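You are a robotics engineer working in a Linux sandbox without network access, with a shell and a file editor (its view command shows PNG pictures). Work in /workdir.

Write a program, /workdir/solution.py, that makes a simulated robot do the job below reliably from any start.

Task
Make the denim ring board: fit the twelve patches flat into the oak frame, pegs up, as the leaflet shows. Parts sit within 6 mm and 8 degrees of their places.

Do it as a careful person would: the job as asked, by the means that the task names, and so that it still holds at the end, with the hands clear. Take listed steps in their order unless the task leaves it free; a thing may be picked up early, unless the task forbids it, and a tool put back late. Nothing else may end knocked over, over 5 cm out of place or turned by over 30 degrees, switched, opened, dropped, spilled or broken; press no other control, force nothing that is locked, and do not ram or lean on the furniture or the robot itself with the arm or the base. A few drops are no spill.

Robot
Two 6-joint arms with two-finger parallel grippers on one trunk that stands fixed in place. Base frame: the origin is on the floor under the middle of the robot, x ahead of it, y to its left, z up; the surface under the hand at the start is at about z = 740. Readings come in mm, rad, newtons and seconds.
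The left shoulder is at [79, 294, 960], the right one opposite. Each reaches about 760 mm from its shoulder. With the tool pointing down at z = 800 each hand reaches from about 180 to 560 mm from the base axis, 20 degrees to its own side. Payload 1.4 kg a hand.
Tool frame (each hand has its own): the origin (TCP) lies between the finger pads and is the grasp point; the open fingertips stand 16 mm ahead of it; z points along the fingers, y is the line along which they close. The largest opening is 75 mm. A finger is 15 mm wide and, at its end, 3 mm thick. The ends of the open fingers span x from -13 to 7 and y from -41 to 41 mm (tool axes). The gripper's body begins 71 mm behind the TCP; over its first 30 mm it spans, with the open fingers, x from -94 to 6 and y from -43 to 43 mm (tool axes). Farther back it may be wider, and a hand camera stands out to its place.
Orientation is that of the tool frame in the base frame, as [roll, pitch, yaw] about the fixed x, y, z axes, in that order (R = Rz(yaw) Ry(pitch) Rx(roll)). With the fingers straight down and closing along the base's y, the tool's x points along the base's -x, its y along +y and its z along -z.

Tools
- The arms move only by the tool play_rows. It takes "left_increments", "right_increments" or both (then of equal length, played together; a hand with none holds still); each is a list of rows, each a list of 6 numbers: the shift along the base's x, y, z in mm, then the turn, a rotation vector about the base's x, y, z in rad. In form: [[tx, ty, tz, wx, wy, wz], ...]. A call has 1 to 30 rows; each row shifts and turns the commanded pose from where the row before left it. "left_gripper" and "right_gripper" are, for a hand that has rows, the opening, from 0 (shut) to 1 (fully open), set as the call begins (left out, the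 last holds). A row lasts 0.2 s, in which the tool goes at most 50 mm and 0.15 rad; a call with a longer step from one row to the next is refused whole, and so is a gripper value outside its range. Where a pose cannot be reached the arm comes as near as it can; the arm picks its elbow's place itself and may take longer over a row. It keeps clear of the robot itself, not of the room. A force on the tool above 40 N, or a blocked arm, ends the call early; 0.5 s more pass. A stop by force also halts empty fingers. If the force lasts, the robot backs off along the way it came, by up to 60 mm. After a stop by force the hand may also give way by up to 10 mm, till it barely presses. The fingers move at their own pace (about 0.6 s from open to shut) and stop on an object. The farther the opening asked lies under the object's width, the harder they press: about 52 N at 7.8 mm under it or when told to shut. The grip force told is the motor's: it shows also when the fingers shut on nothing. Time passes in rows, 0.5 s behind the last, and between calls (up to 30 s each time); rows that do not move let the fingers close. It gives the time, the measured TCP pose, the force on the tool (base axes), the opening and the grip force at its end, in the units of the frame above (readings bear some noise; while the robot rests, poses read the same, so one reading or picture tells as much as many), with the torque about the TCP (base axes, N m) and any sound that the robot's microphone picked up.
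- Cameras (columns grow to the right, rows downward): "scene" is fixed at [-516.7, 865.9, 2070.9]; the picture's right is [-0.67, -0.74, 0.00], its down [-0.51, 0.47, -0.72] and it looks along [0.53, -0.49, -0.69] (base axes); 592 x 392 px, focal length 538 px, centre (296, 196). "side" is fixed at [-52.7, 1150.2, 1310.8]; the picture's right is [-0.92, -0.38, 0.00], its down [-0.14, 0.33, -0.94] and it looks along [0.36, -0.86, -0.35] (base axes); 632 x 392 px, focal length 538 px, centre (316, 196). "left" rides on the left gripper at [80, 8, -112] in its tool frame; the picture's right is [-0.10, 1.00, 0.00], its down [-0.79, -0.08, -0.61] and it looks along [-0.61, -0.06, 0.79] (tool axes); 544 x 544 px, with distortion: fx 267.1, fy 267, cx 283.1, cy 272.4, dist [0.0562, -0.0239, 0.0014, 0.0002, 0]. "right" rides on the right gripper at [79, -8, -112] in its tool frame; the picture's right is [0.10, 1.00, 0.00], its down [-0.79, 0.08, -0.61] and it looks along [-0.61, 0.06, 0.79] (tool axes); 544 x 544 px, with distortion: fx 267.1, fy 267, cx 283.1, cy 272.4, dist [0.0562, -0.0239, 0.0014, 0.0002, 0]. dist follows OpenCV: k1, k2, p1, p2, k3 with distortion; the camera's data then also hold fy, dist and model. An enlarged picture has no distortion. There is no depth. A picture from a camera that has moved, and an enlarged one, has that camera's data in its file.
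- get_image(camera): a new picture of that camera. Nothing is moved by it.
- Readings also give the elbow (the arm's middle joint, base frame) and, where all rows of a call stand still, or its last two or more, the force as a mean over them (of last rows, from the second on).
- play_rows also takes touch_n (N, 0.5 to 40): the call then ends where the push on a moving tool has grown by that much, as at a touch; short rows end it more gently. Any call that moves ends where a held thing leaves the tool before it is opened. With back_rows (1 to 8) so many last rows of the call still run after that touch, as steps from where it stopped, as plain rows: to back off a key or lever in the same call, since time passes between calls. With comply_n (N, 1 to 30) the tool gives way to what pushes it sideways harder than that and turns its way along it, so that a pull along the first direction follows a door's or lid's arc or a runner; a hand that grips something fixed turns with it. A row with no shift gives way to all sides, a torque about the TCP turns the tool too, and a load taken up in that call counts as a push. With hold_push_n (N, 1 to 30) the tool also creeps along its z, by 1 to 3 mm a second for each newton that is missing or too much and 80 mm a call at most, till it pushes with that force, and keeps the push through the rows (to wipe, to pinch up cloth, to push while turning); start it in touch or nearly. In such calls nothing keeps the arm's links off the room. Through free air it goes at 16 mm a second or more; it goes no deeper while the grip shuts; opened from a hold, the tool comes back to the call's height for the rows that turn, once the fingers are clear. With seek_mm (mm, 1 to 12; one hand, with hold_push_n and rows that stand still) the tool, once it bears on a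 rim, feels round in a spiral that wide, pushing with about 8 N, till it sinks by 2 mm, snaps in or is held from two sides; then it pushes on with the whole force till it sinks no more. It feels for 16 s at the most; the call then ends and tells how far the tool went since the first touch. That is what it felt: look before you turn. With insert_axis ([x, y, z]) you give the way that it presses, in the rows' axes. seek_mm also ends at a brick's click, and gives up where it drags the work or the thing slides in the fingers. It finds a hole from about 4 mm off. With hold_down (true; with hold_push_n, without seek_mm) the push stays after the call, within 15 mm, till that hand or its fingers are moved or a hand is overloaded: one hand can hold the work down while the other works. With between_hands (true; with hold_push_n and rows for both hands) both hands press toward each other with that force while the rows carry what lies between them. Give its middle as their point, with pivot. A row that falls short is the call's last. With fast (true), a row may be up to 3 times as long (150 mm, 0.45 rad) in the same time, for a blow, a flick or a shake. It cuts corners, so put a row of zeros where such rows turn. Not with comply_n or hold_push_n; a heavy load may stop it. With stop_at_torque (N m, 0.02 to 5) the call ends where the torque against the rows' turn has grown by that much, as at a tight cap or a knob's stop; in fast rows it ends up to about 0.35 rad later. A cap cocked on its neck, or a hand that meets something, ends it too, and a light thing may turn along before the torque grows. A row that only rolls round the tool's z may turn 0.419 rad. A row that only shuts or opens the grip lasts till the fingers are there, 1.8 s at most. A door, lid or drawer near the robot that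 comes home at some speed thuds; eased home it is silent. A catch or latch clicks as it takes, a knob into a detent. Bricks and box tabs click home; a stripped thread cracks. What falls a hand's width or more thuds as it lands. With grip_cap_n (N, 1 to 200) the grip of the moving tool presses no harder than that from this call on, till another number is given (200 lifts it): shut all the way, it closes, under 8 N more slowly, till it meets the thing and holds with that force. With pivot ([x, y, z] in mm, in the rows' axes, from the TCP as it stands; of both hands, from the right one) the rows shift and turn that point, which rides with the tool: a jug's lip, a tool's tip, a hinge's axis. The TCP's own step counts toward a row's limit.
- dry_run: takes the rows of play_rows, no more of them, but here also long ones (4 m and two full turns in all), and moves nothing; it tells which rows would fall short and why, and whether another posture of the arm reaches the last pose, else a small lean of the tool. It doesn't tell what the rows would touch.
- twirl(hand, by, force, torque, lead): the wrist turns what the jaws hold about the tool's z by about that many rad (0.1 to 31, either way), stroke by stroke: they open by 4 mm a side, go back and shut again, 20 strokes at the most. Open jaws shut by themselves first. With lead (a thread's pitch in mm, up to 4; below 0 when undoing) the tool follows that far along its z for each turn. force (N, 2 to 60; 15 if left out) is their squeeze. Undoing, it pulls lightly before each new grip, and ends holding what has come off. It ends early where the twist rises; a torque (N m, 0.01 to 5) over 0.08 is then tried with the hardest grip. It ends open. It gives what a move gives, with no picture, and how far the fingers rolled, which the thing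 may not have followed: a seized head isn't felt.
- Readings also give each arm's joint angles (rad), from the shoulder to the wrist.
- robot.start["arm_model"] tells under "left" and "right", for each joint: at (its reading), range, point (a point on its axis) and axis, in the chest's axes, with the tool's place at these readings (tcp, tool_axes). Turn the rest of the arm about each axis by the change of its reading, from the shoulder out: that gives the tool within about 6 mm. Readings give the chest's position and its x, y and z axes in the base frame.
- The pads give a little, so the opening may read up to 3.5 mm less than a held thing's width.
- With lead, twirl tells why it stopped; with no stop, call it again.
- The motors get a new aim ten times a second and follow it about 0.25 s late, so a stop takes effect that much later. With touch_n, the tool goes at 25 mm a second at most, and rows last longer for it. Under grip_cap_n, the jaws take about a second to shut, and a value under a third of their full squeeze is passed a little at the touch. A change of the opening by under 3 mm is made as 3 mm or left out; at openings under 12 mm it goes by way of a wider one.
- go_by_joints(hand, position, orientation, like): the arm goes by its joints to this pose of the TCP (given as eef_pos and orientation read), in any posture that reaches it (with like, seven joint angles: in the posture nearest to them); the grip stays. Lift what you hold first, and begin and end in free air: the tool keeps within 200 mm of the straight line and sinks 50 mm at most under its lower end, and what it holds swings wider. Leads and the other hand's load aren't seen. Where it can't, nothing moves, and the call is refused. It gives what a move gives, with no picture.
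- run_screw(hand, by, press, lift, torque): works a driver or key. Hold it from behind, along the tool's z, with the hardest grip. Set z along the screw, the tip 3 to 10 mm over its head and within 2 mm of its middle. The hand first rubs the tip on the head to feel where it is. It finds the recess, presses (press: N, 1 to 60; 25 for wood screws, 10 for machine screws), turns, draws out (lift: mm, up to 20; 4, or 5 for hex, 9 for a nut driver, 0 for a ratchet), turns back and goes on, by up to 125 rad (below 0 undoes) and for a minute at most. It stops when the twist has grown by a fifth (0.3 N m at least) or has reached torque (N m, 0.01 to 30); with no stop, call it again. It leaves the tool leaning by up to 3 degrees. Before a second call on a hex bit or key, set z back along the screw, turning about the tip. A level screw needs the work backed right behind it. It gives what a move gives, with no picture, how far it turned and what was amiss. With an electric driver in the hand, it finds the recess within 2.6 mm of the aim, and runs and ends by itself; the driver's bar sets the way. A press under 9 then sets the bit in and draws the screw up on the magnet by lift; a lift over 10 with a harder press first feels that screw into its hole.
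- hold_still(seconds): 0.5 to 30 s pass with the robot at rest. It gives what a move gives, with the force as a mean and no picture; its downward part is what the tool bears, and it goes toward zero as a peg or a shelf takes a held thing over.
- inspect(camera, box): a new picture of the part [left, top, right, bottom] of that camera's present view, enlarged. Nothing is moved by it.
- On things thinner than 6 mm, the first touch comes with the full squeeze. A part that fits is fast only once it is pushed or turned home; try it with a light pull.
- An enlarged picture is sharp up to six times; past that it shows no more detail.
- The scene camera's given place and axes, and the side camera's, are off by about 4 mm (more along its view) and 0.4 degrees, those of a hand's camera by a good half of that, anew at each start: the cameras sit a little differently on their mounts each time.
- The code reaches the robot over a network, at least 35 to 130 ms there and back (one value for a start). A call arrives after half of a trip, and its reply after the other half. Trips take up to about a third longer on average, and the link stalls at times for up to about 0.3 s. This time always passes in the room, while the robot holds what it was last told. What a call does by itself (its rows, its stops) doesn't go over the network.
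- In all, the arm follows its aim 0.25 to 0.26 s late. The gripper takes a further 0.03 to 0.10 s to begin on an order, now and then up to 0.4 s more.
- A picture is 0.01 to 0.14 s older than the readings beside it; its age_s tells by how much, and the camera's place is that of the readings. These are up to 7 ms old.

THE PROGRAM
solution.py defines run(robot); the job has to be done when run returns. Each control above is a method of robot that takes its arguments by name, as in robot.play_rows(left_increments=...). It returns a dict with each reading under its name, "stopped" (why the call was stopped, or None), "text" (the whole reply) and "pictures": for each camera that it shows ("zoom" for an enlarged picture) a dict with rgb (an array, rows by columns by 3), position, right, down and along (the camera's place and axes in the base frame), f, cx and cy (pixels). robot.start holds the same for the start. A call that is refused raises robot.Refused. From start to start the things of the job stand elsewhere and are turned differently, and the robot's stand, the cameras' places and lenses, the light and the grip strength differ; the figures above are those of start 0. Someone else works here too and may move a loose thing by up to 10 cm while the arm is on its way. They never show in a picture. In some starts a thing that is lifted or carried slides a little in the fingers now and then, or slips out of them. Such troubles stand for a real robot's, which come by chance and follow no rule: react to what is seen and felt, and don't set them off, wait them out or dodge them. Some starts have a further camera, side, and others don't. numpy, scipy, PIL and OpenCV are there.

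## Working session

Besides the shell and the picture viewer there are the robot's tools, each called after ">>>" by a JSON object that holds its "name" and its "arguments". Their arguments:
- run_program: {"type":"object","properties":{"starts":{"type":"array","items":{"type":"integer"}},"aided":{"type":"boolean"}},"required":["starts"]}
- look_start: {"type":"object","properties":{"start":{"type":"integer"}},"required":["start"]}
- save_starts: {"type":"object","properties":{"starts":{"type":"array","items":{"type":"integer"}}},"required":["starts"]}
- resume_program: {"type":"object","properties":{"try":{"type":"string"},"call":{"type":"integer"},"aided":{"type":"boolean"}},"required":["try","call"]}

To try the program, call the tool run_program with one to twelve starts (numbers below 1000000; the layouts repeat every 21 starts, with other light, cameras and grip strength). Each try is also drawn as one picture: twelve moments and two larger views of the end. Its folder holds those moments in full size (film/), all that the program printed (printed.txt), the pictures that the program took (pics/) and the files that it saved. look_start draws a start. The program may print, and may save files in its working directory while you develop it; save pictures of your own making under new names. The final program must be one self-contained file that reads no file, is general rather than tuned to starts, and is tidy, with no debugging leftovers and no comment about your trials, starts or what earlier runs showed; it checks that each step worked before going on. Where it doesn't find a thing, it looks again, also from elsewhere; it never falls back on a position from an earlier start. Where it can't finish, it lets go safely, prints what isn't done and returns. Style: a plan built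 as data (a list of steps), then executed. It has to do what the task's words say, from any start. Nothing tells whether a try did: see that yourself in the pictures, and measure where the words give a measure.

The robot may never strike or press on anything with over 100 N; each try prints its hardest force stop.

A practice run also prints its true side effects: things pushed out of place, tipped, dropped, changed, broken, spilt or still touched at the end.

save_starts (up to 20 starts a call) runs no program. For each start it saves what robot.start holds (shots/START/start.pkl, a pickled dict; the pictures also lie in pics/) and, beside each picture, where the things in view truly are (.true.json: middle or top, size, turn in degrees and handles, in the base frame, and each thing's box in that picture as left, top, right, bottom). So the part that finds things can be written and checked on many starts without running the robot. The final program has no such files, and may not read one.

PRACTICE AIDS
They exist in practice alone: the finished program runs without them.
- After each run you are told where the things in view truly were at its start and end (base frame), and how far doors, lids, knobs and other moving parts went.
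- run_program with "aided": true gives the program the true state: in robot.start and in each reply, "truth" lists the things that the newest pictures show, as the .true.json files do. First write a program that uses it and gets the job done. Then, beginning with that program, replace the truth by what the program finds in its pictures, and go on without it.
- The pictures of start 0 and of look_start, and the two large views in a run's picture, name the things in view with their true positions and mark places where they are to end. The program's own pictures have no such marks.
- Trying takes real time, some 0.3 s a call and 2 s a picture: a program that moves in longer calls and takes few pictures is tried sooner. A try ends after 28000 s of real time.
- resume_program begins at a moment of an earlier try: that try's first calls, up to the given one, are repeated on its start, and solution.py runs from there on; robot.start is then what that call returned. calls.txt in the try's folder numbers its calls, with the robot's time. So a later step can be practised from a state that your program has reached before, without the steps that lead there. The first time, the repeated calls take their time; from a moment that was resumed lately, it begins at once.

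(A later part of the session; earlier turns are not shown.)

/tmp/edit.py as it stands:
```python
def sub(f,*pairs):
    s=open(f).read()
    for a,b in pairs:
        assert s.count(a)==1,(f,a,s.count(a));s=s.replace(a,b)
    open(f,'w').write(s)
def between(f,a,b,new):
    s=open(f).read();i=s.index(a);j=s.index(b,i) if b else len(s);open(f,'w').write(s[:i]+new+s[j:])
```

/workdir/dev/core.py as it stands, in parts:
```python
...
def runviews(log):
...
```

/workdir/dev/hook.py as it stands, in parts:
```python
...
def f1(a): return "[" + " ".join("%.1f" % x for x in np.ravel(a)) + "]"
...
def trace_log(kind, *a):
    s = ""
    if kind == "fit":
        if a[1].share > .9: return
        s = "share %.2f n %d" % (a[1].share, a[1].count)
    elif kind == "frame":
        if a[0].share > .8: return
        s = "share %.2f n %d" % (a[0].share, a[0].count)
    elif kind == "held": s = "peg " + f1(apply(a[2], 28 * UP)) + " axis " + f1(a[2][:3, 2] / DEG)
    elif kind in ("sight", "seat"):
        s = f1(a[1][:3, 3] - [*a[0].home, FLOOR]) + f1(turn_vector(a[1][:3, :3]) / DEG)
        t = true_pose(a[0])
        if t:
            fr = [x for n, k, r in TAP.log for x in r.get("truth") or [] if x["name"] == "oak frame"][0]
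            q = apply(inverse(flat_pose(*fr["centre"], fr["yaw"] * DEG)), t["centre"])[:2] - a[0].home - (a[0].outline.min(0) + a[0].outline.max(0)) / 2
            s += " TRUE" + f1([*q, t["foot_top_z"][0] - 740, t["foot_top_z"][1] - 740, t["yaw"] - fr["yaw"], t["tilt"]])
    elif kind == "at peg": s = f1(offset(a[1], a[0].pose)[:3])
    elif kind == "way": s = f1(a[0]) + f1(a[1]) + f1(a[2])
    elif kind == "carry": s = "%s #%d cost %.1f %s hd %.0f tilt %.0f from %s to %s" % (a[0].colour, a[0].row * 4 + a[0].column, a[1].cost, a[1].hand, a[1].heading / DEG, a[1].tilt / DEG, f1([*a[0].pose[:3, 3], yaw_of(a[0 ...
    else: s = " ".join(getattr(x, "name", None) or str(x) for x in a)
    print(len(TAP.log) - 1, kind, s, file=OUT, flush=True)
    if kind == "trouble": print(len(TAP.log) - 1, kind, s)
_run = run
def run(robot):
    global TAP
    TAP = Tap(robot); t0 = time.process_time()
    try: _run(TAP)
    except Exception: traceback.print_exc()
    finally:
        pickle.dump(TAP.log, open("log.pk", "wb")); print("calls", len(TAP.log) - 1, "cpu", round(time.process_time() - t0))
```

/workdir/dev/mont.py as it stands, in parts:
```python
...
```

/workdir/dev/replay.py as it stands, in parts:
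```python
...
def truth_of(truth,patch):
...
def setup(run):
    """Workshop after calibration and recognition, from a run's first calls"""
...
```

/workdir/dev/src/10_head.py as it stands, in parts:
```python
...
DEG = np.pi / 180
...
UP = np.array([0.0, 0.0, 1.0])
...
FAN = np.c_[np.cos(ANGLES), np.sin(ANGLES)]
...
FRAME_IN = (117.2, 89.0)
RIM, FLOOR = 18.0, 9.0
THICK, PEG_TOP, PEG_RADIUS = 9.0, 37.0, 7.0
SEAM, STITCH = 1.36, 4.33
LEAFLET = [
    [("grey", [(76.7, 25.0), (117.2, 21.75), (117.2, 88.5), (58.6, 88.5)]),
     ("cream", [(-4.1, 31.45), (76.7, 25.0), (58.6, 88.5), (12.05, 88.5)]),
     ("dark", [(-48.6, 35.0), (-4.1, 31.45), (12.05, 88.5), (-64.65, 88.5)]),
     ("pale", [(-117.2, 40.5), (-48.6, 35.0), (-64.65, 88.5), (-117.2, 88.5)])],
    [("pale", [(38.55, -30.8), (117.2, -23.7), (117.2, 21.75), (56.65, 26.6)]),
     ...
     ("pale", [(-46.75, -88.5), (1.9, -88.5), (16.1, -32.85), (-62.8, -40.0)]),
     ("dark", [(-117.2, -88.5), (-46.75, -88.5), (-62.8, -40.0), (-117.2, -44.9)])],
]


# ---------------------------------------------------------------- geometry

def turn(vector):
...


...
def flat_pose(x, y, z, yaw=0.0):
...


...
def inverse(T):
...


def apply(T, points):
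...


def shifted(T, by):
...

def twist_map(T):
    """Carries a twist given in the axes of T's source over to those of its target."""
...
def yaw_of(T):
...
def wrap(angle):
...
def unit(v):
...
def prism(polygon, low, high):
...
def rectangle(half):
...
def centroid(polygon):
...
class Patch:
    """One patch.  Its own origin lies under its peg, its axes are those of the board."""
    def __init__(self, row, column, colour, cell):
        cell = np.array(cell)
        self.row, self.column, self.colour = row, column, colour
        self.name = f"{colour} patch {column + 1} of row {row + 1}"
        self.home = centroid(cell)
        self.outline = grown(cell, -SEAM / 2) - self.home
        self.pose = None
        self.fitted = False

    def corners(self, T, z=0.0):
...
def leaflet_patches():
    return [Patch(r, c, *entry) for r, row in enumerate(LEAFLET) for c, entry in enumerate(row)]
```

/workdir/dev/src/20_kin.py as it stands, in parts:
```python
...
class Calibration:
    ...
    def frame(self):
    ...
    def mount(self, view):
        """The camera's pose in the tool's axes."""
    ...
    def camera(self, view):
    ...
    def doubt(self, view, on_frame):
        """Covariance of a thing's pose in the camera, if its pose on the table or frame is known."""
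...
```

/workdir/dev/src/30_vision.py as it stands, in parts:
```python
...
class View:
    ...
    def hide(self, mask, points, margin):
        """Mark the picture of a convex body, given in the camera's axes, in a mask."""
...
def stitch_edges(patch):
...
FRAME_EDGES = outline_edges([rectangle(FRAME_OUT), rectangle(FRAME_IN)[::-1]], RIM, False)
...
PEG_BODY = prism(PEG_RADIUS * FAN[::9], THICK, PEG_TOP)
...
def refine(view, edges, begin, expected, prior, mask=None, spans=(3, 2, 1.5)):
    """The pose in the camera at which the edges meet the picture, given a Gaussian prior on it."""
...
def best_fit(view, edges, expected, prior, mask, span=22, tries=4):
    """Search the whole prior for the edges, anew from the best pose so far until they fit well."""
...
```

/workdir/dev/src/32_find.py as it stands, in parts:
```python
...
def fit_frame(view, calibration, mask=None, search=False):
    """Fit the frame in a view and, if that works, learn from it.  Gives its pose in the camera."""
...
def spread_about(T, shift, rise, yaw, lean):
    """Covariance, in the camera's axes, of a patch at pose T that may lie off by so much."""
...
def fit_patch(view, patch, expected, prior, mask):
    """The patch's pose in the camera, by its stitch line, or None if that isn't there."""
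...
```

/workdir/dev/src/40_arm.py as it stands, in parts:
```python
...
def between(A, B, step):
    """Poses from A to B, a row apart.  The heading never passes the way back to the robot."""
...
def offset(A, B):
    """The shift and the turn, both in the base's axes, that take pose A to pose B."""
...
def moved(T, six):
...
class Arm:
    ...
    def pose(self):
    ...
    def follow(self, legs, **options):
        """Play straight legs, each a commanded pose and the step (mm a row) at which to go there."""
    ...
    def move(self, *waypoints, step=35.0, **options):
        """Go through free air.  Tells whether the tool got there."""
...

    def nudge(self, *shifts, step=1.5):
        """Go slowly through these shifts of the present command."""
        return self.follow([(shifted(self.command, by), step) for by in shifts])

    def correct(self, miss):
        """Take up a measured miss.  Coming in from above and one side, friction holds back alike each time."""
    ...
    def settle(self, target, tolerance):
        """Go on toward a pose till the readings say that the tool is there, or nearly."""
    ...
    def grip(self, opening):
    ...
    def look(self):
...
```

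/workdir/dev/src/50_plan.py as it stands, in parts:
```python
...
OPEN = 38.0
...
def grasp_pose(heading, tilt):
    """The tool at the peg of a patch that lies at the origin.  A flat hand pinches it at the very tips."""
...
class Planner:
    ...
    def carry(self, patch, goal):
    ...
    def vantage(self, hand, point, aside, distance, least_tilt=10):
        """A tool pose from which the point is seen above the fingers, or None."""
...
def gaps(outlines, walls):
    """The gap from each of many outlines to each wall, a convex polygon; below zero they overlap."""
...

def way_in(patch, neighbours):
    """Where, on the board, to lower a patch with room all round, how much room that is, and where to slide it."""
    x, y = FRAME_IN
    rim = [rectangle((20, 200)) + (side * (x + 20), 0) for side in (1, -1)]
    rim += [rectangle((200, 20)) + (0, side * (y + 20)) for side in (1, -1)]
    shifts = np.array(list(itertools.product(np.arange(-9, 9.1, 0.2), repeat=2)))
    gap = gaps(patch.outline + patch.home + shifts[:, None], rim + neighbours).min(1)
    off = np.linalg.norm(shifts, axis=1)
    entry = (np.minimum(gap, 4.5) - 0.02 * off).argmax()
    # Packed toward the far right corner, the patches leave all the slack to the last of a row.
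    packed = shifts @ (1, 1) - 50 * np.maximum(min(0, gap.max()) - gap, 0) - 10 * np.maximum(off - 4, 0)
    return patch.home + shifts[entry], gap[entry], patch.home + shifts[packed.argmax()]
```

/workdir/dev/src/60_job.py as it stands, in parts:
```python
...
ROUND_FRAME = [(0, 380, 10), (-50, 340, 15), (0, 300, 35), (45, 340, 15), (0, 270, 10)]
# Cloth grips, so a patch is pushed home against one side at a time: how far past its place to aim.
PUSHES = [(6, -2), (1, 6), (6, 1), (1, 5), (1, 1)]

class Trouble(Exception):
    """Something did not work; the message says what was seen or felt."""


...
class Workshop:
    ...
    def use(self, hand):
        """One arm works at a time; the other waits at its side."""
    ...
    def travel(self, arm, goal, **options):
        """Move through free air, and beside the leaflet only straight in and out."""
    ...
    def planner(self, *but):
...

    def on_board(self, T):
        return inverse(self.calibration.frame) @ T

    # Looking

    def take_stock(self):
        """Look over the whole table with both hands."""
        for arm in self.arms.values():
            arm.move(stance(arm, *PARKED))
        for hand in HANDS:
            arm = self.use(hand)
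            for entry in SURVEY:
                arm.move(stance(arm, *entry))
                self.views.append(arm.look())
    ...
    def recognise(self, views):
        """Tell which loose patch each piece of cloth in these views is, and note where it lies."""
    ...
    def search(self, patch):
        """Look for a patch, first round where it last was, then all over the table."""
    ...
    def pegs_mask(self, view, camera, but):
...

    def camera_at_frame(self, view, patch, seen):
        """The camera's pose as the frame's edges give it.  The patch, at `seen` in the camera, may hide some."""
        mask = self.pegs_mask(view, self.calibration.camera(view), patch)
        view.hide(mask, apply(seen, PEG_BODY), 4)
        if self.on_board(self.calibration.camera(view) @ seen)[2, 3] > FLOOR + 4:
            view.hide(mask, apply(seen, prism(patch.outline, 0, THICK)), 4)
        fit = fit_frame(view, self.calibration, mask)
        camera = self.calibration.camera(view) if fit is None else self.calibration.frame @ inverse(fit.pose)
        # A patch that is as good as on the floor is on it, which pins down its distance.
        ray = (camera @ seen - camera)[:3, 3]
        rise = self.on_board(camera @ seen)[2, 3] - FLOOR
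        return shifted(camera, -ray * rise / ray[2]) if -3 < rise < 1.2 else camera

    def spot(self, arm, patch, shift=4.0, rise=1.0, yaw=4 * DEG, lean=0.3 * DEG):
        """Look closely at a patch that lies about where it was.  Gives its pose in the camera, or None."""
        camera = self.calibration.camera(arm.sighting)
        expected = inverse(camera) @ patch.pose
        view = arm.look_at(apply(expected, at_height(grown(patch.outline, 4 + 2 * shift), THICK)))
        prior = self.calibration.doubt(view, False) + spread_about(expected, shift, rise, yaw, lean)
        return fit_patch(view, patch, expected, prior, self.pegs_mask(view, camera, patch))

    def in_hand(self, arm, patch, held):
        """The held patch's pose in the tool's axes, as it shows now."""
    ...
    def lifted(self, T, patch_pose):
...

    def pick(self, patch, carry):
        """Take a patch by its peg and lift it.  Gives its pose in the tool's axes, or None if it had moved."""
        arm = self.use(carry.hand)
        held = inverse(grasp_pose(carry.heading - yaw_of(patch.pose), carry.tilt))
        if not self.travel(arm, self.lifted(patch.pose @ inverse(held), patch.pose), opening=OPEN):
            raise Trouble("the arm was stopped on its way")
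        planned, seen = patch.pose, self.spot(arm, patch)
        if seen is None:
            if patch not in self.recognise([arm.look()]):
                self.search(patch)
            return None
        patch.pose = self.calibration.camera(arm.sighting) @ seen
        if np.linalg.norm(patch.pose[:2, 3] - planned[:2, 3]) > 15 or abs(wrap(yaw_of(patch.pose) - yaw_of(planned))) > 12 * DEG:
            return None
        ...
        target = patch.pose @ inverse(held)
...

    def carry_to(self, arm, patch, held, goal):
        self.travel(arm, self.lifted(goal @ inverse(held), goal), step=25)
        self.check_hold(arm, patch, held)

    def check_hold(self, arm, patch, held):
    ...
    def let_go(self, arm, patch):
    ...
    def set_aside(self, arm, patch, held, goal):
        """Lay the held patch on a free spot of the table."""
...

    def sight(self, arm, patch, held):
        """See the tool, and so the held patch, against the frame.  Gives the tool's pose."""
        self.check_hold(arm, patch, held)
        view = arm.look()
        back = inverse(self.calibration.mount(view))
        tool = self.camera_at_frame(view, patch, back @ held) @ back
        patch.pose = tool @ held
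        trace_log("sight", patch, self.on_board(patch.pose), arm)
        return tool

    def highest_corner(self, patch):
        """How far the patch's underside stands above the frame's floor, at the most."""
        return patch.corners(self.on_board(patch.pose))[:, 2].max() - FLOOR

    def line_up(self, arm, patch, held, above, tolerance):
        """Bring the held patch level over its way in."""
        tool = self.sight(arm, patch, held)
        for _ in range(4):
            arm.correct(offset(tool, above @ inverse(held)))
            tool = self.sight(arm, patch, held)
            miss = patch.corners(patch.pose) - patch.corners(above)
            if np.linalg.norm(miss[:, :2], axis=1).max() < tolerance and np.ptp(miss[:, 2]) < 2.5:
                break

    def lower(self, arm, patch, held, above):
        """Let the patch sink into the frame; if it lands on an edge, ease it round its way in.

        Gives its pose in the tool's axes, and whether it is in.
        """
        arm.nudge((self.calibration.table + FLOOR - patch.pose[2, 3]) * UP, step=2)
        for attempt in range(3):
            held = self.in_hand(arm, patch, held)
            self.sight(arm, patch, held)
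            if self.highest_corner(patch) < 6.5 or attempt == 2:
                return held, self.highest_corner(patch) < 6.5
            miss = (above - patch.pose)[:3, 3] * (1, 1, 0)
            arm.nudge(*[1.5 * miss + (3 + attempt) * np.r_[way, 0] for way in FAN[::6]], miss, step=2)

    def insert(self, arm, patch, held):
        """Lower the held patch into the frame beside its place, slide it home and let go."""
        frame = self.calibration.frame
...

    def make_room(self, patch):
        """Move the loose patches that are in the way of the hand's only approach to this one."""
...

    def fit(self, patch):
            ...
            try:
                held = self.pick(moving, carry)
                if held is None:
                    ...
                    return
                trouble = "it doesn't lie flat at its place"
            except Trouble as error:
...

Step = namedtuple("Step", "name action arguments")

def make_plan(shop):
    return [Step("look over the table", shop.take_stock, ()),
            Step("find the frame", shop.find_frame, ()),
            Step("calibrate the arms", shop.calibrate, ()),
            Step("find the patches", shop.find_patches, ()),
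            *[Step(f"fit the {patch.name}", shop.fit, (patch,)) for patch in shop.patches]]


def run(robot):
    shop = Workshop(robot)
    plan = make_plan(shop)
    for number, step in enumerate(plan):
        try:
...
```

View /workdir/tmp/m.png

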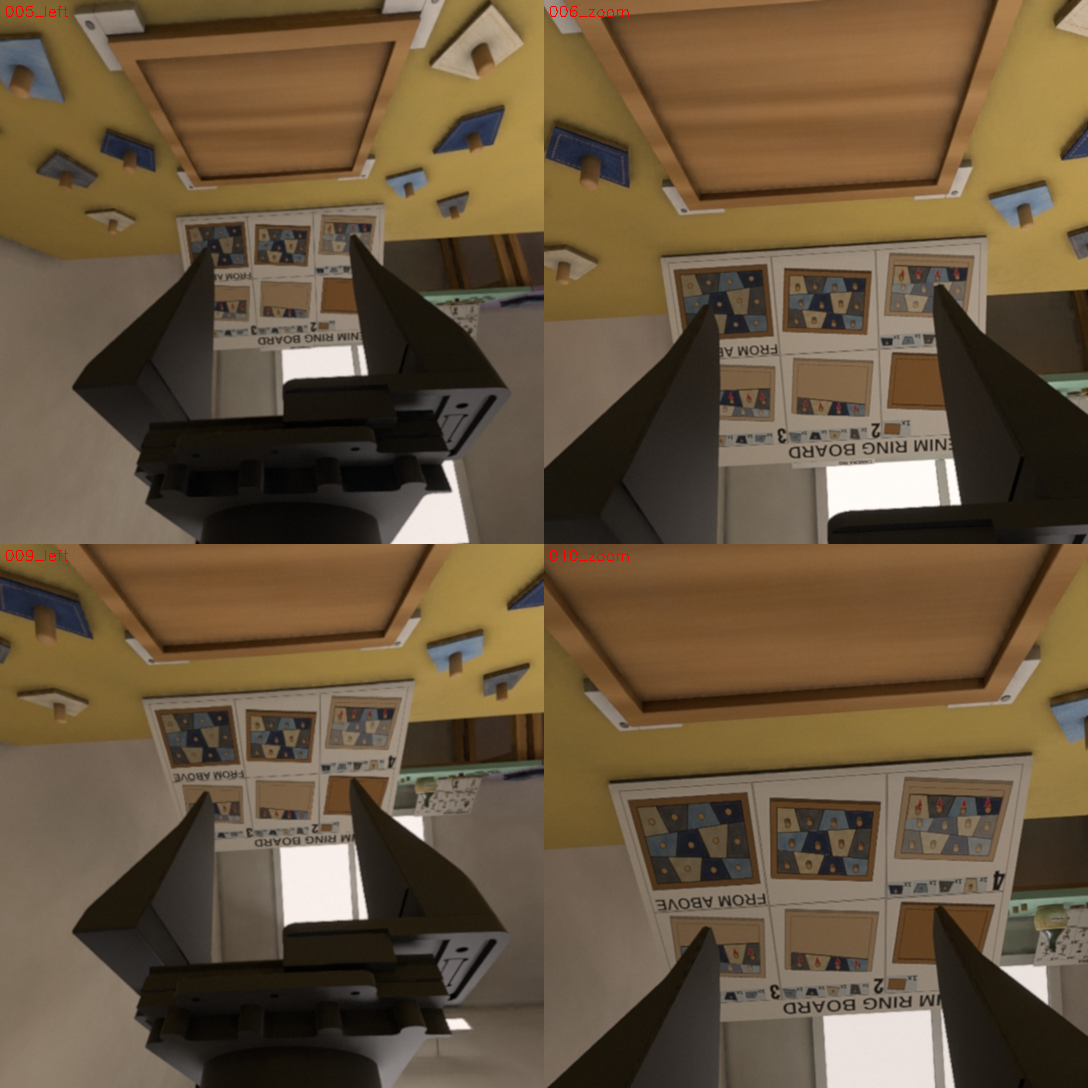

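```bash
cd /workdir/dev && cat t11.py t22.py core.py
```

```text
from replay import *
import core,sys
log,shop,r=setup(sys.argv[1]);want=[int(a) for a in sys.argv[2:]]
rec=[]
o1=core.fit_frame
def ff(view,cal,mask=None,search=False):
    exp=inverse(cal.camera(view))@cal.frame
    f=o1(view,cal,mask,search);rec.append((r.i,view,f,mask,exp));return f
core.fit_frame=ff
r.upto=max(want)
try:
    for step in make_plan(shop)[4:]: step.action(*step.arguments)
except End: pass
ims=[];lab=[]
for j,v,f,mask,exp in rec:
    if j in want:
        items=[(exp,FRAME_EDGES.points,(255,0,0))]
        if f: items+=[(f.pose,FRAME_EDGES.points,(0,255,0))];print(j,f.share,f.count,untwist(inverse(exp)@f.pose)*[1,1,1,57,57,57])
        ims.append(overlay(v,items,1.4,mask,gain=1.2)[:560]);lab.append(str(j))
mont(ims,2,labels=lab)
from replay import *
import core,sys,time
run=sys.argv[1]
log,shop,r=setup(run);cal=shop.calibration
V={v.call:v for v in runviews(log)};rng=np.random.default_rng(0)
L=[l.split() for l in open(f'/workdir/runs/{run}/trace.txt')];E=[]
fr=[x for n,k,r in log for x in r.get("truth") or [] if x["name"]=="oak frame"][0];F=flat_pose(*fr['centre'][:2],740,fr['yaw']*DEG)
for l in L:
    if l[1]=='carry': p=shop.patches[int(l[3][1:])]
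    c=int(l[0])
    if l[1] in('sight','seat') and c-1 in V and V[c-1].zoom>1.1:
        z,v=V[c-1],V[c];cam=cal.camera(v);t=truth_of(v.truth,p)
        TB=inverse(F)@flat_pose(*t['centre'][:2],t['centre'][2]-18.5,t['yaw']*DEG)@flat_pose(*-(p.outline.min(0)+p.outline.max(0))/2,0)
        exp=inverse(cam)@cal.frame@TB;prior=spread_about(exp,4,4,4*DEG,3*DEG)
        S=fit_patch(z,p,exp,prior,z.blind);mask=v.blind.copy();ok=0
        for n in range(6):
            g=fit_patch(z,p,twist(np.linalg.cholesky(prior)@rng.normal(size=6))@S,prior,z.blind);ok+=g is not None and np.linalg.norm((g-S)[:3,3])<1.5
        v.hide(mask,apply(S,PEG_BODY),3)
        if TB[2,3]>13:v.hide(mask,apply(S,prism(p.outline,0,9)),3)
        for t in v.truth:
            if 'denim' in t['name']: v.hide(mask,apply(inverse(cam)@cal.frame@inverse(F)@flat_pose(*t['centre'][:2],t['foot_top_z'][0],0),prism(11*FAN[::9],9,37)),3)
        f=best_fit(v,FRAME_EDGES,inverse(cam)@cal.frame,3*cal.doubt(v,True),mask);B=inverse(f.pose)@S
        e=np.r_[(B-TB)[:3,3],wrap(yaw_of(B)-yaw_of(TB))/DEG,lean_of(B)/DEG];E.append(e);print(c,l[1],'%.2f'%f.share,e.round(1),ok)
print(np.mean(E,0),np.std(E,0))
import glob as _g, pickle, os
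for _f in sorted(_g.glob(os.path.dirname(os.path.abspath(__file__))+'/src/*.py')): exec(compile(open(_f).read(),_f,'exec'))
from mont import mont
np.set_printoptions(precision=2,suppress=True,linewidth=200)
def toolT(b,h): return pose(b[h+'_eef_pos'],Rotation.from_euler('xyz',b[h+'_orientation']).as_matrix())
def loadview(f,h=None):
    d=pickle.load(open(f,'rb'));k,p=list(d['pictures'].items())[0];h=h or k;b=d if h+'_eef_pos' in d else d['before']
    return View(p,h,toolT(b,h),b[h+'_grip_width']),d
def startof(st): return pickle.load(open(f'/workdir/shots/{st}/start.pkl','rb'))
def overlay(view,items,sc=1,mask=None,gain=1.):
    im=np.clip(cv2.resize(view.rgb,None,fx=sc,fy=sc,interpolation=cv2.INTER_CUBIC)*gain,0,255).astype('uint8')
    for T,P,col in items:
        X=apply(T,P);ok=view.clear(X,mask)
        for u in (view.pixels(X)[ok]+.5)*sc-.5: cv2.circle(im,(int(u[0]*16),int(u[1]*16)),10,col,-1,cv2.LINE_AA,4)
    return im
from PIL import Image
def loadrun(d):
    """log entries with pictures filled in; views = [(call index, View)]"""
    d=d if d.startswith('/') else '/workdir/runs/'+d
    log=pickle.load(open(d+'/log.pk','rb'));files=[f for f in sorted(_g.glob(d+'/pics/*.png'),key=lambda f:int(f.split('/')[-1].split('_')[0])) if not f.split('/')[-1].startswith('000')]
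    k=0
    for name,kw,rep in log:
        for cam,p in rep.get('pictures',{}).items():
            if name=='start': p['file']=f'{d}/pics/000_{cam}.png'
            else: p['file']=files[k];k+=1
    return log
def withrgb(p): return {**p,'rgb':np.array(Image.open(p['file']).convert('RGB'))}
def runviews(log):
    s=log[0][2];mount={h:inverse(toolT(s,h))@camera_pose(s['pictures'][h]) for h in HANDS};last=s;out=[]
    for i,(name,kw,rep) in enumerate(log):
        if 'left_grip_width' in rep: last=rep
        if name in('get_image','inspect') and kw['camera'] in HANDS:
            h=kw['camera'];p=withrgb(list(rep['pictures'].values())[0])
            v=View(p,h,camera_pose(p)@inverse(mount[h]),last[h+'_grip_width'],p['f']/s['pictures'][h]['f']);v.call=i;v.truth=rep.get('truth');v.last=last;out.append(v)
    return out
```

```bash
cd /workdir/dev && python3 t11.py 012_start9 64 69 124 179
```

```text
64 0.8541856274502653 200.94151034226672 [-0.19 -0.37  0.34 -0.05 -0.06  0.06]
69 0.9803960226192668 240.84853893581868 [-0.93 -0.18  0.37 -0.06  0.02  0.09]
124 0.9032191735203907 210.84234056420854 [ 0.73 -0.03  0.8   0.29 -0.06  0.04]
179 0.9372496262000318 177.33359460061445 [0.28 0.11 0.34 0.14 0.04 0.04]
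```

View /workdir/tmp/m.png

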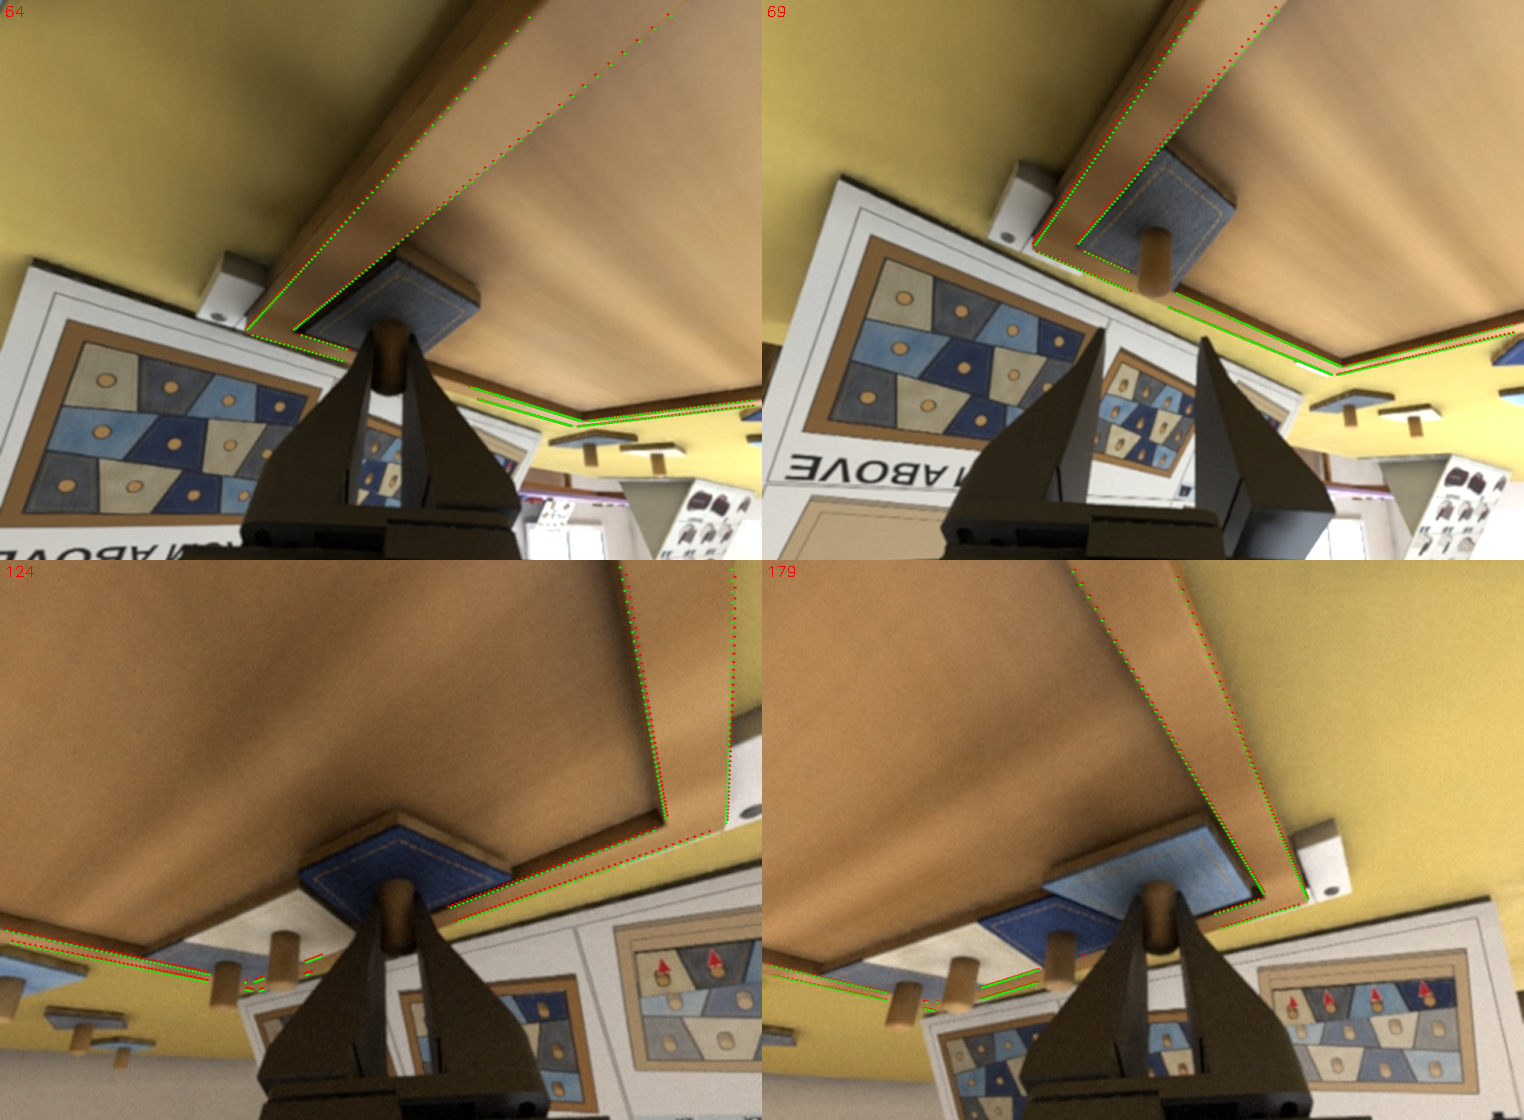

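```bash
cd /workdir/dev && cat > t23.py <<'E'
from replay import *
import core,sys,time
run=sys.argv[1]
log,shop,r=setup(run);cal=shop.calibration
V={v.call:v for v in runviews(log)};rng=np.random.default_rng(0)
L=[l.split() for l in open(f'/workdir/runs/{run}/trace.txt')];E={'sight':[],'seat':[]}
fr=[x for n,k,r in log for x in r.get("truth") or [] if x["name"]=="oak frame"][0];F=flat_pose(*fr['centre'][:2],740,fr['yaw']*DEG)
for l in L:
    if l[1]=='carry': p=shop.patches[int(l[3][1:])]
    c=int(l[0])
    if l[1] in('sight','seat') and c-1 in V and V[c-1].zoom>1.1:
        z,v=V[c-1],V[c];cam=cal.camera(v);t=truth_of(v.truth,p)
        TB=inverse(F)@flat_pose(*t['centre'][:2],t['centre'][2]-18.5,t['yaw']*DEG)@flat_pose(*-(p.outline.min(0)+p.outline.max(0))/2,0)
        exp=inverse(cam)@cal.frame@TB;prior=spread_about(exp,4,4,4*DEG,3*DEG)
        S=fit_patch(z,p,exp,prior,z.blind);mask=v.blind.copy()
        v.hide(mask,apply(S,PEG_BODY),3)
        m=mask.copy();S2=refine(v,stitch_edges(p),S,S,prior,m).pose
        if TB[2,3]>13:v.hide(mask,apply(S,prism(p.outline,0,9)),3)
        for t in v.truth:
            if 'denim' in t['name']: v.hide(mask,apply(inverse(cam)@cal.frame@inverse(F)@flat_pose(*t['centre'][:2],t['foot_top_z'][0],0),prism(11*FAN[::9],9,37)),3)
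        f=best_fit(v,FRAME_EDGES,inverse(cam)@cal.frame,3*cal.doubt(v,True),mask);B=inverse(f.pose)@S;B2=inverse(f.pose)@S2
        C=inverse(f.pose)[:3,3];ray=unit(B[:3,3]-C);e=(B-TB)[:3,3]
        A=twist_map(inverse(S));sd=np.sqrt(np.diag((A@f.cov@A.T))[:3])
        row=np.r_[e,e@ray,(B2-TB)[:3,3],np.linalg.norm(B[:3,3]-C),ray[2],sd];E[l[1]].append(row);print(c,l[1],p.row*4+p.column,v.hand[0],row.round(1))
for k in E: print(k,np.mean(E[k],0),np.std(E[k],0))
E
python3 t23.py 012_start9
```

```text
59 sight 0 r [  0.2   1.8  -0.2   1.3   0.2   1.7  -0.2 155.   -0.5   0.1   0.4   0.2]
64 sight 0 r [  0.    2.2  -0.5   1.9  -0.2   2.4  -0.8 155.   -0.5   0.1   0.5   0.2]
69 seat 0 r [ -0.3   1.3  -1.    1.6  -0.5   1.4  -1.4 182.7  -0.7   0.1   0.3   0.2]
94 sight 1 r [ -0.3   0.5   0.5   0.2  -0.1   0.4   0.9 158.9  -0.5   0.1   0.2   0.2]
103 sight 1 r [ -0.3   1.3  -1.    1.5  -0.7   2.   -1.6 158.8  -0.6   0.    0.2   0.1]
108 seat 1 r [ -1.1   0.5   0.6   0.3  -0.8   0.6  -0.2 187.3  -0.7   0.    0.2   0.1]
119 sight 2 l [  0.6   0.9  -0.6   1.2   0.9   1.2  -0.9 154.8  -0.6   0.1   0.2   0.2]
124 sight 2 l [  0.4   1.6  -0.8   1.7   0.5   1.5  -0.9 154.8  -0.6   0.    0.3   0.1]
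129 seat 2 l [  0.3   1.1  -0.5   1.1   0.3   1.1  -0.5 183.5  -0.7   0.    0.1   0.1]
152 sight 3 l [  1.    0.6  -0.5   1.2   1.1   0.8  -0.8 158.2  -0.6   0.1   0.2   0.1]
159 sight 3 l [  1.9   3.   -2.3   4.    2.    3.1  -2.4 158.2  -0.6   0.2   0.3   0.2]
164 seat 3 l [  1.   -0.3   0.8  -0.1   1.1   0.1  -0.5 191.2  -0.8   0.1   0.1   0.2]
174 sight 3 l [ -0.1   2.   -0.7   1.8   0.    2.2  -0.9 157.3  -0.6   0.    0.4   0.2]
179 sight 3 l [ -0.    2.6  -1.3   2.6  -0.    2.5  -1.2 157.2  -0.6   0.1   0.4   0.2]
184 seat 3 l [ -0.1   2.5  -1.6   2.7  -0.2   2.4  -1.5 189.3  -0.7   0.1   0.3   0.2]
196 sight 3 l [ -0.2   2.3  -1.    2.1  -0.1   2.6  -1.4 156.4  -0.6   0.    0.4   0.3]
201 sight 3 l [ -0.1   3.8  -1.    3.2  -0.1   3.9  -1.1 156.4  -0.6   0.1   0.4   0.2]
206 seat 3 l [  0.6   2.5  -1.9   3.1   0.6   2.6  -2.2 188.   -0.8   0.1   0.3   0.2]
217 sight 3 l [  0.    2.1  -1.5   2.4   0.2   2.4  -1.8 156.2  -0.6   0.    0.4   0.2]
222 sight 3 l [ -0.6   2.   -1.1   1.8  -0.5   2.1  -1.2 156.1  -0.6   0.1   0.4   0.2]
227 seat 3 l [  0.3   2.5  -1.7   2.8   0.1   2.   -1.8 187.1  -0.8   0.1   0.2   0.2]
239 sight 3 l [  0.4   2.8  -0.    2.1   0.5   3.   -0.3 157.8  -0.6   0.    0.4   0.2]
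246 sight 3 l [ -0.5   2.7  -1.3   2.5  -0.2   3.3  -1.8 157.9  -0.6   0.1   0.4   0.2]
251 seat 3 l [  0.1   2.1  -1.9   2.6   0.2   2.3  -1.9 190.1  -0.8   0.1   0.2   0.2]
263 sight 3 l [ -0.9   1.3  -1.    1.2  -0.9   1.1  -1.  156.4  -0.6   0.    0.4   0.2]
270 sight 3 l [ -0.7   2.   -0.9   1.7  -0.5   2.3  -1.  156.4  -0.6   0.1   0.4   0.2]
275 seat 3 l [  0.6   2.4  -1.6   2.8   0.7   2.6  -2.1 189.3  -0.8   0.1   0.3   0.2]
287 sight 3 l [ -0.8   1.6  -0.8   1.3  -0.7   1.9  -1.2 156.1  -0.6   0.    0.4   0.2]
294 sight 3 l [ -0.3   2.1  -0.6   1.7  -0.3   2.1  -0.7 156.1  -0.6   0.1   0.4   0.2]
299 seat 3 l [  0.2   2.1  -0.5   1.7   0.1   1.4  -1.2 189.3  -0.8   0.1   0.2   0.2]
311 sight 3 l [ -0.8   1.6  -0.8   1.3  -0.6   1.8  -1.1 155.8  -0.6   0.    0.4   0.2]
318 sight 3 l [ -0.8   2.   -0.8   1.6  -0.8   1.9  -0.8 155.8  -0.6   0.1   0.4   0.2]
323 seat 3 l [ -0.    1.2  -2.1   2.2   0.4   2.1  -2.  186.3  -0.8   0.1   0.2   0.2]
332 sight 3 l [ -0.5   1.8   0.3   0.8  -0.6   1.7   0.3 157.3  -0.6   0.    0.4   0.2]
337 sight 3 l [ -0.4   2.1  -0.5   1.6  -0.3   2.4  -0.8 157.3  -0.6   0.1   0.4   0.2]
342 seat 3 l [  0.6   2.   -1.8   2.6   0.5   1.9  -1.8 191.6  -0.8   0.1   0.3   0.2]
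sight [ -0.11   1.94  -0.77   1.78  -0.05   2.11  -0.94 156.67  -0.6    0.06   0.36   0.18] [0.64 0.73 0.57 0.76 0.66 0.76 0.66 1.19 0.04 0.03 0.08 0.05]
seat [  0.19   1.67  -1.1    1.95   0.21   1.72  -1.41 187.97  -0.74   0.06   0.24   0.19] [0.51 0.88 0.95 1.01 0.51 0.78 0.65 2.65 0.03 0.02 0.06 0.04]
```

```bash
cd /workdir/dev && sed -i 's/^log,shop,r=setup(run);cal=shop.calibration/log,shop,r=setup(run);cal=shop.calibration;core.STITCH=float(sys.argv[2])/' t23.py && for s in 4.55 4.65; do python3 t23.py 012_start9 $s | tail -2; done; for r in 010_start9 011_start9; do python3 t23.py $r 4.6 | tail -2; done
```

```text
sight [ -0.49   0.95   0.03   0.34  -0.44   1.11  -0.14 155.23  -0.6    0.06   0.37   0.18] [0.73 0.7  0.56 0.74 0.71 0.71 0.63 1.19 0.04 0.03 0.08 0.05]
seat [ -0.21   0.67   0.15   0.21  -0.18   0.72  -0.16 186.23  -0.74   0.06   0.24   0.19] [0.32 0.79 0.94 1.01 0.31 0.69 0.62 2.63 0.03 0.02 0.06 0.04]
sight [ -0.66   0.49   0.4   -0.32  -0.61   0.65   0.22 154.57  -0.6    0.06   0.37   0.18] [0.89 0.69 0.55 0.74 0.85 0.71 0.63 1.2  0.04 0.03 0.08 0.05]
seat [ -0.39   0.21   0.72  -0.58  -0.36   0.27   0.42 185.44  -0.74   0.06   0.24   0.19] [0.48 0.76 0.93 1.02 0.47 0.65 0.61 2.62 0.03 0.02 0.06 0.04]
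sight [  0.08   0.17   0.25  -0.32   0.17   0.38   0.05 157.16  -0.57   0.08   0.3    0.15] [0.74 0.91 0.81 1.12 0.67 1.11 0.99 5.28 0.08 0.04 0.09 0.05]
seat [ -0.14  -0.32   1.27  -1.25  -0.29  -0.41   1.1  198.76  -0.74   0.06   0.19   0.14] [ 0.39  0.45  0.56  0.46  0.41  0.32  0.68 27.34  0.08  0.03  0.1   0.04]Traceback (most recent call last):
  File "/workdir/dev/t23.py", line 4, in <module>
    log,shop,r=setup(run);cal=shop.calibration;core.STITCH=float(sys.argv[2])
               ~~~~~^^^^^
  File "/workdir/dev/replay.py", line 24, in setup
    for step in make_plan(shop)[:4]: step.action(*step.arguments)
                                     ~~~~~~~~~~~^^^^^^^^^^^^^^^^^
  File "/workdir/dev/src/60_job.py", line 75, in take_stock
    arm.move(stance(arm, *entry))
    ~~~~~~~~^^^^^^^^^^^^^^^^^^^^^
  File "/workdir/dev/src/40_arm.py", line 77, in move
    if not self.follow([(self.calibration.to_read(self.hand, T), step) for T in waypoints], **options):
           ~~~~~~~~~~~^^^^^^^^^^^^^^^^^^^^^^^^^^^^^^^^^^^^^^^^^^^^^^^^^^^^^^^^^^^^^^^^^^^^^^^^^^^^^^^^
  File "/workdir/dev/src/40_arm.py", line 68, in follow
    return self.play(commands[1:], **options)
           ~~~~~~~~~^^^^^^^^^^^^^^^^^^^^^^^^^
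  File "/workdir/dev/src/40_arm.py", line 56, in play
    reply = self.robot.play_rows(**{f"{self.hand}_increments": rows}, **options)
  File "/workdir/dev/replay.py", line 11, in call
    s.i+=1;n,k,rep=s.log[s.i];assert n==name,(s.i,n,name)
                                     ^^^^^^^
AssertionError: (4, 'dry_run', 'play_rows')
```

```bash
cd /workdir/dev && cat > e1.py <<'E'
from edit import *
sub('src/10_head.py',
 ("SEAM, STITCH = 1.36, 4.33","SEAM, STITCH = 1.36, 4.6"),
 ("""(-117.2, -44.9)])],
]
""","""(-117.2, -44.9)])],
]
# Each row is built from both ends.  Its last patch is a wedge that slides in from the maker's side.
COLUMN_ORDER = [(0, 3, 2, 1), (0, 3, 1, 2), (0, 3, 2, 1)]
"""),
 ("""        self.home = centroid(cell)
""","""        self.side = np.sign(COLUMN_ORDER[row][-1] - column)
        self.home = centroid(cell)
"""),
 ("""    return [Patch(r, c, *entry) for r, row in enumerate(LEAFLET) for c, entry in enumerate(row)]""",
  """    return [Patch(row, column, *LEAFLET[row][column]) for row, order in enumerate(COLUMN_ORDER) for column in order]"""))
between('src/50_plan.py','def way_in(',None,'''def way_in(patch, neighbours):
    """Where on the board to lower a patch, with how much room round it, and where to slide it then.

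    On its way in it may overhang the near rim.
    """
    x, y = FRAME_IN
    rim = [rectangle((20, 200)) + (side * (x + 20), 0) for side in (1, -1)] + [rectangle((200, 20)) + (0, y + 20)]
    shifts = np.array(list(itertools.product(np.arange(-12, 12.1, 0.25), np.arange(-12, 5, 0.25))))
    gap = gaps(patch.outline + patch.home + shifts[:, None], rim + neighbours).min(1)
    off = np.linalg.norm(shifts, axis=1)
    entry = (np.minimum(gap, 6) - 0.02 * off).argmax()
    packed = shifts @ (patch.side, 1) - 0.02 * off ** 2 - 5 * np.maximum(-gap, 0) - 10 * np.maximum(off - 4.5, 0)
    return patch.home + shifts[entry], gap[entry], patch.home + shifts[packed.argmax()]
''')
sub('src/40_arm.py',
('''    def nudge(self, *shifts, step=1.5):
        """Go slowly through these shifts of the present command."""
        return self.follow([(shifted(self.command, by), step) for by in shifts])
''','''    def ease(self, seen, *goals, step=2.0):
        """Go slowly from where the tool was just seen through these poses."""
        return self.follow([(moved(self.command, offset(seen, goal)), step) for goal in goals])
'''))
f='src/60_job.py'
between(f,'# Cloth grips, so','\n\nclass Trouble','''# A patch is pushed home against one side at a time.  The soft arm aims past the place by so much
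# (toward the patch's end of the row, away from the maker).
PUSHES = [(0, 1), (5, 0), (1, 5), (0.5, 1)]
FIRST_PUSH = 6.0
TIPPED = 8 * DEG
''')
between(f,'    def camera_at_frame(','    def spot(','''    def camera_at_frame(self, view, patch=None, seen=None):
        """The camera's pose as the frame's edges give it.  A patch at `seen` in the camera may hide some."""
        mask = self.pegs_mask(view, self.calibration.camera(view), patch)
        if patch is not None:
            view.hide(mask, apply(seen, PEG_BODY), 4)
            if self.heights(patch, self.calibration.camera(view) @ seen).max() > THICK / 2:
                view.hide(mask, apply(seen, prism(patch.outline, 0, THICK)), 4)
        fit = fit_frame(view, self.calibration, mask)
        return self.calibration.camera(view) if fit is None else self.calibration.frame @ inverse(fit.pose)

''')
sub(f,('''    def on_board(self, T):
        return inverse(self.calibration.frame) @ T
''','''    def on_board(self, T):
        return inverse(self.calibration.frame) @ T

    def heights(self, patch, T):
        """How far the corners of a patch's underside stand above the frame's floor."""
        return patch.corners(self.on_board(T))[:, 2] - FLOOR

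    def lies_in(self, patch, distance, angle):
        """Whether a patch lies flat on the frame's floor, within so much of its place."""
        lying = self.on_board(patch.pose)
        return (np.linalg.norm(lying[:2, 3] - patch.home) < distance and abs(yaw_of(lying)) < angle
                and self.heights(patch, patch.pose).max() < 3.5)
'''))
between(f,'    def pick(','    def carry_to(','''    def take(self, patch, carry):
        """Grip a patch by its peg.  Gives its pose in the tool's axes, or None if it had moved."""
        arm = self.use(carry.hand)
        held = inverse(grasp_pose(carry.heading - yaw_of(patch.pose), carry.tilt))
        if not self.travel(arm, self.lifted(patch.pose @ inverse(held), patch.pose), opening=OPEN):
            raise Trouble("the arm was stopped on its way")
        planned, seen = patch.pose, self.spot(arm, patch)
        if seen is None:
            if patch not in self.recognise([arm.look()]):
                self.search(patch)
            return None
        patch.pose = self.calibration.camera(arm.sighting) @ seen
        if np.linalg.norm(patch.pose[:2, 3] - planned[:2, 3]) > 15 or abs(wrap(yaw_of(patch.pose) - yaw_of(planned))) > 12 * DEG:
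            return None
        held = inverse(grasp_pose(carry.heading - yaw_of(patch.pose), carry.tilt))
        target = patch.pose @ inverse(held)
        there = arm.move(shifted(target, 30 * UP), shifted(target, 4 * UP), step=10) and arm.settle(target, 1.2)
        trace_log("at peg", arm, target)
        if there:
            arm.grip(0)
        if not (there and arm.holds):
            raise Trouble(f"the fingers missed the peg (opening {arm.opening:.0f} mm)")
        held = inverse(arm.pose) @ patch.pose
        return shifted(held, (0, -apply(held, 28 * UP)[1], 0))

''')
sub(f,('''        self.travel(arm, self.lifted(goal @ inverse(held), goal), step=25)
        self.check_hold''','''        arm.move(self.lifted(arm.pose, patch.pose), step=15)
        self.check_hold(arm, patch, held)
        self.travel(arm, self.lifted(goal @ inverse(held), goal), step=25)
        self.check_hold'''))
between(f,'    def sight(','    def make_room(','''    def sight(self, arm, patch, held):
        """See the held patch against the frame.  Gives its pose in the tool's axes, and the tool's pose."""
        self.check_hold(arm, patch, held)
        held, view = self.in_hand(arm, patch, held), arm.look()
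        back = inverse(self.calibration.mount(view))
        tool = self.camera_at_frame(view, patch, back @ held) @ back
        patch.pose = tool @ held
        trace_log("sight", patch, self.on_board(patch.pose), arm)
        return held, tool

    def way_in(self, patch):
        neighbours = [other.corners(self.on_board(other.pose))[:, :2] for other in self.patches if other.fitted]
        return way_in(patch, neighbours)

    def lower(self, arm, patch, held, above, tolerance):
        """Line the held patch up over its way in and let it sink."""
        held, tool = self.sight(arm, patch, held)
        for _ in range(4):
            arm.correct(offset(tool, above @ inverse(held)))
            held, tool = self.sight(arm, patch, held)
            miss = patch.corners(patch.pose) - patch.corners(above)
            if np.linalg.norm(miss[:, :2], axis=1).max() < tolerance and np.ptp(miss[:, 2]) < 2.5:
                break
        arm.ease(tool, shifted(tool, -(self.heights(patch, patch.pose).min() + 1) * UP))
        return self.sight(arm, patch, held)

    def slide_home(self, arm, patch, held, tool, home):
        """Slide the held patch against the row beyond, level it, and push it toward its end of the row."""
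        frame, lying = self.calibration.frame, self.on_board(patch.pose)
        lying = shifted(lying, -self.heights(patch, patch.pose).min() * UP)
        x = lying[0, 3] if patch.side else home[0]
        poses = [shifted(lying, (x - lying[0, 3], home[1] + beyond - lying[1, 3], 0)) for beyond in (FIRST_PUSH, 1)]
        poses += [flat_pose(x, home[1] + 1, FLOOR)]
        poses += [flat_pose(*(home + (patch.side * along, beyond)), FLOOR) for along, beyond in PUSHES]
        arm.ease(tool, *[frame @ T @ inverse(held) for T in poses])
        return self.sight(arm, patch, held)

    def insert(self, arm, patch, held):
        """Lower the held patch into the frame short of its place and slide it home."""
        entry, room, home = self.way_in(patch)
        trace_log("way", entry - patch.home, home - patch.home, room)
        tight = (patch.outline + entry)[:, 1].min() < 5 - FRAME_IN[1]
        above = self.calibration.frame @ pose((*entry, RIM + 8 + 4 * tight), turn((-TIPPED * tight, 0, 0)))
        self.carry_to(arm, patch, held, above)
        for _ in range(3):
            held, tool = self.lower(arm, patch, held, above, max(0.9, 0.45 * room))
            if self.heights(patch, patch.pose).min() < 6:
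                held, tool = self.slide_home(arm, patch, held, tool, home)
                if self.heights(patch, patch.pose).max() < 6:
                    return
            arm.ease(tool, shifted(tool, 28 * UP), step=5)
        raise Trouble("the patch keeps catching on an edge")

    def push_in(self, arm, patch, held):
        """Slide a patch home that lies flat beside its place."""
        self.slide_home(arm, patch, *self.sight(arm, patch, held), self.way_in(patch)[2])

    def inspect_seats(self, arm, patches):
        """Look whether these patches lie flat at their places.  Gives those that don't show."""
        camera, unseen = self.camera_at_frame(arm.look()), []
        for patch in patches:
            seen = self.spot(arm, patch, 2.0, 2.0, 2 * DEG, 2 * DEG)
            if seen is None:
                unseen.append(patch)
                continue
            # A patch that is as good as on the floor is on it, which pins down its distance.
            ray, rise = (camera @ seen - camera)[:3, 3], self.on_board(camera @ seen)[2, 3] - FLOOR
            patch.pose = shifted(camera @ seen, -ray * rise / ray[2] * (-4 < rise < 2.5))
            patch.fitted = self.lies_in(patch, 5.2, 5 * DEG)
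            trace_log("seat", patch, self.on_board(patch.pose), arm)
        return unseen

    def review(self):
        """Look again at all patches in the frame, from as many sides as it takes."""
        unseen = [patch for patch in self.patches if patch.fitted]
        for aside in (0, 35, -35):
            arm = self.working or self.use("right")
            T = self.planner().vantage(arm.hand, self.calibration.frame[:3, 3], aside * DEG, 250)
            if unseen and T is not None and self.travel(arm, T, opening=0):
                unseen = self.inspect_seats(arm, unseen)
        for patch in unseen:
            patch.fitted = False

    def check_rows(self, last):
        """See that the rows up to this one still lie as they should, and mend them if not."""
        for _ in range(3):
            self.review()
            amiss = [patch for patch in self.patches if patch.row <= last and not patch.fitted]
            if not amiss:
                return
            for patch in amiss:
                self.fit(patch)
        raise Trouble("patches keep leaving their places")

''')
between(f,'''                held = self.pick(''','''                trouble = "it doesn't lie flat''','''                held = self.take(moving, carry)
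                if held is None:
                    continue
                arm = self.working
                if carry.goal is not goal:
                    self.set_aside(arm, moving, held, carry.goal)
                    continue
                (self.push_in if self.lies_in(patch, 14, 10 * DEG) else self.insert)(arm, patch, held)
                self.let_go(arm, patch)
                self.inspect_seats(arm, [patch])
                if patch.fitted:
                    return
''')
between(f,'def make_plan','def run(','''def make_plan(shop):
    plan = [Step("look over the table", shop.take_stock, ()),
            Step("find the frame", shop.find_frame, ()),
            Step("calibrate the arms", shop.calibrate, ()),
            Step("find the patches", shop.find_patches, ())]
    for row in range(len(LEAFLET)):
        plan += [Step(f"fit the {patch.name}", shop.fit, (patch,)) for patch in shop.patches if patch.row == row]
        plan += [Step(f"check row {row + 1}", shop.check_rows, (row,))]
    return plan


''')
sub('hook.py',('''    if kind == "fit":''','''    if kind == "held": return
    if kind == "fit":'''),('''        s = f1(a[1][:3, 3] - [*a[0].home''','''        s = "#%d " % (a[0].row * 4 + a[0].column) + f1(a[1][:3, 3] - [*a[0].home'''))
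E
python3 e1.py && ./build.sh hook.py && cat > t24.py <<'E'
from core import *
P=leaflet_patches();N=[]
for p in P:
    e,r,h=way_in(p,N);N.append(p.outline+h);print(p.row*4+p.column,p.side,e-p.home,round(r,1),h-p.home,(p.outline+e)[:,1].min())
E
python3 t24.py
```

```text
1504 ../solution.py
0 1 [-5.5 -5. ] 6.2 [0.75 1.25] 17.486753840583326
3 -1 [ 5.5 -5. ] 6.2 [-0.75  1.25] 30.757316827269896
2 -1 [ 6. -5.] 6.0 [-2.25  1.25] 27.172229041026583
1 0 [ -0.75 -10.5 ] 6.0 [0. 1.] 15.255804810179768
4 1 [-5.5  -3.25] 6.0 [0.5  2.25] -33.280978420591296
7 -1 [ 5.5 -4. ] 6.1 [-0.5  2.5] -48.15555231404179
5 1 [-6.25 -3.25] 6.1 [2.   2.25] -37.519778351510084
6 0 [  1. -12.] 5.6 [-1.25  2.5 ] -52.640057035271745
8 1 [-5.5 -3. ] 6.0 [0.5 3.5] -90.82
11 -1 [ 5.5  -1.75] 6.1 [-0.5   3.75] -89.57
10 -1 [ 6.5 -2. ] 6.0 [-1.75  3.25] -89.82
9 0 [ -0.5  -10.75] 6.0 [0.5 3.5] -98.57
```

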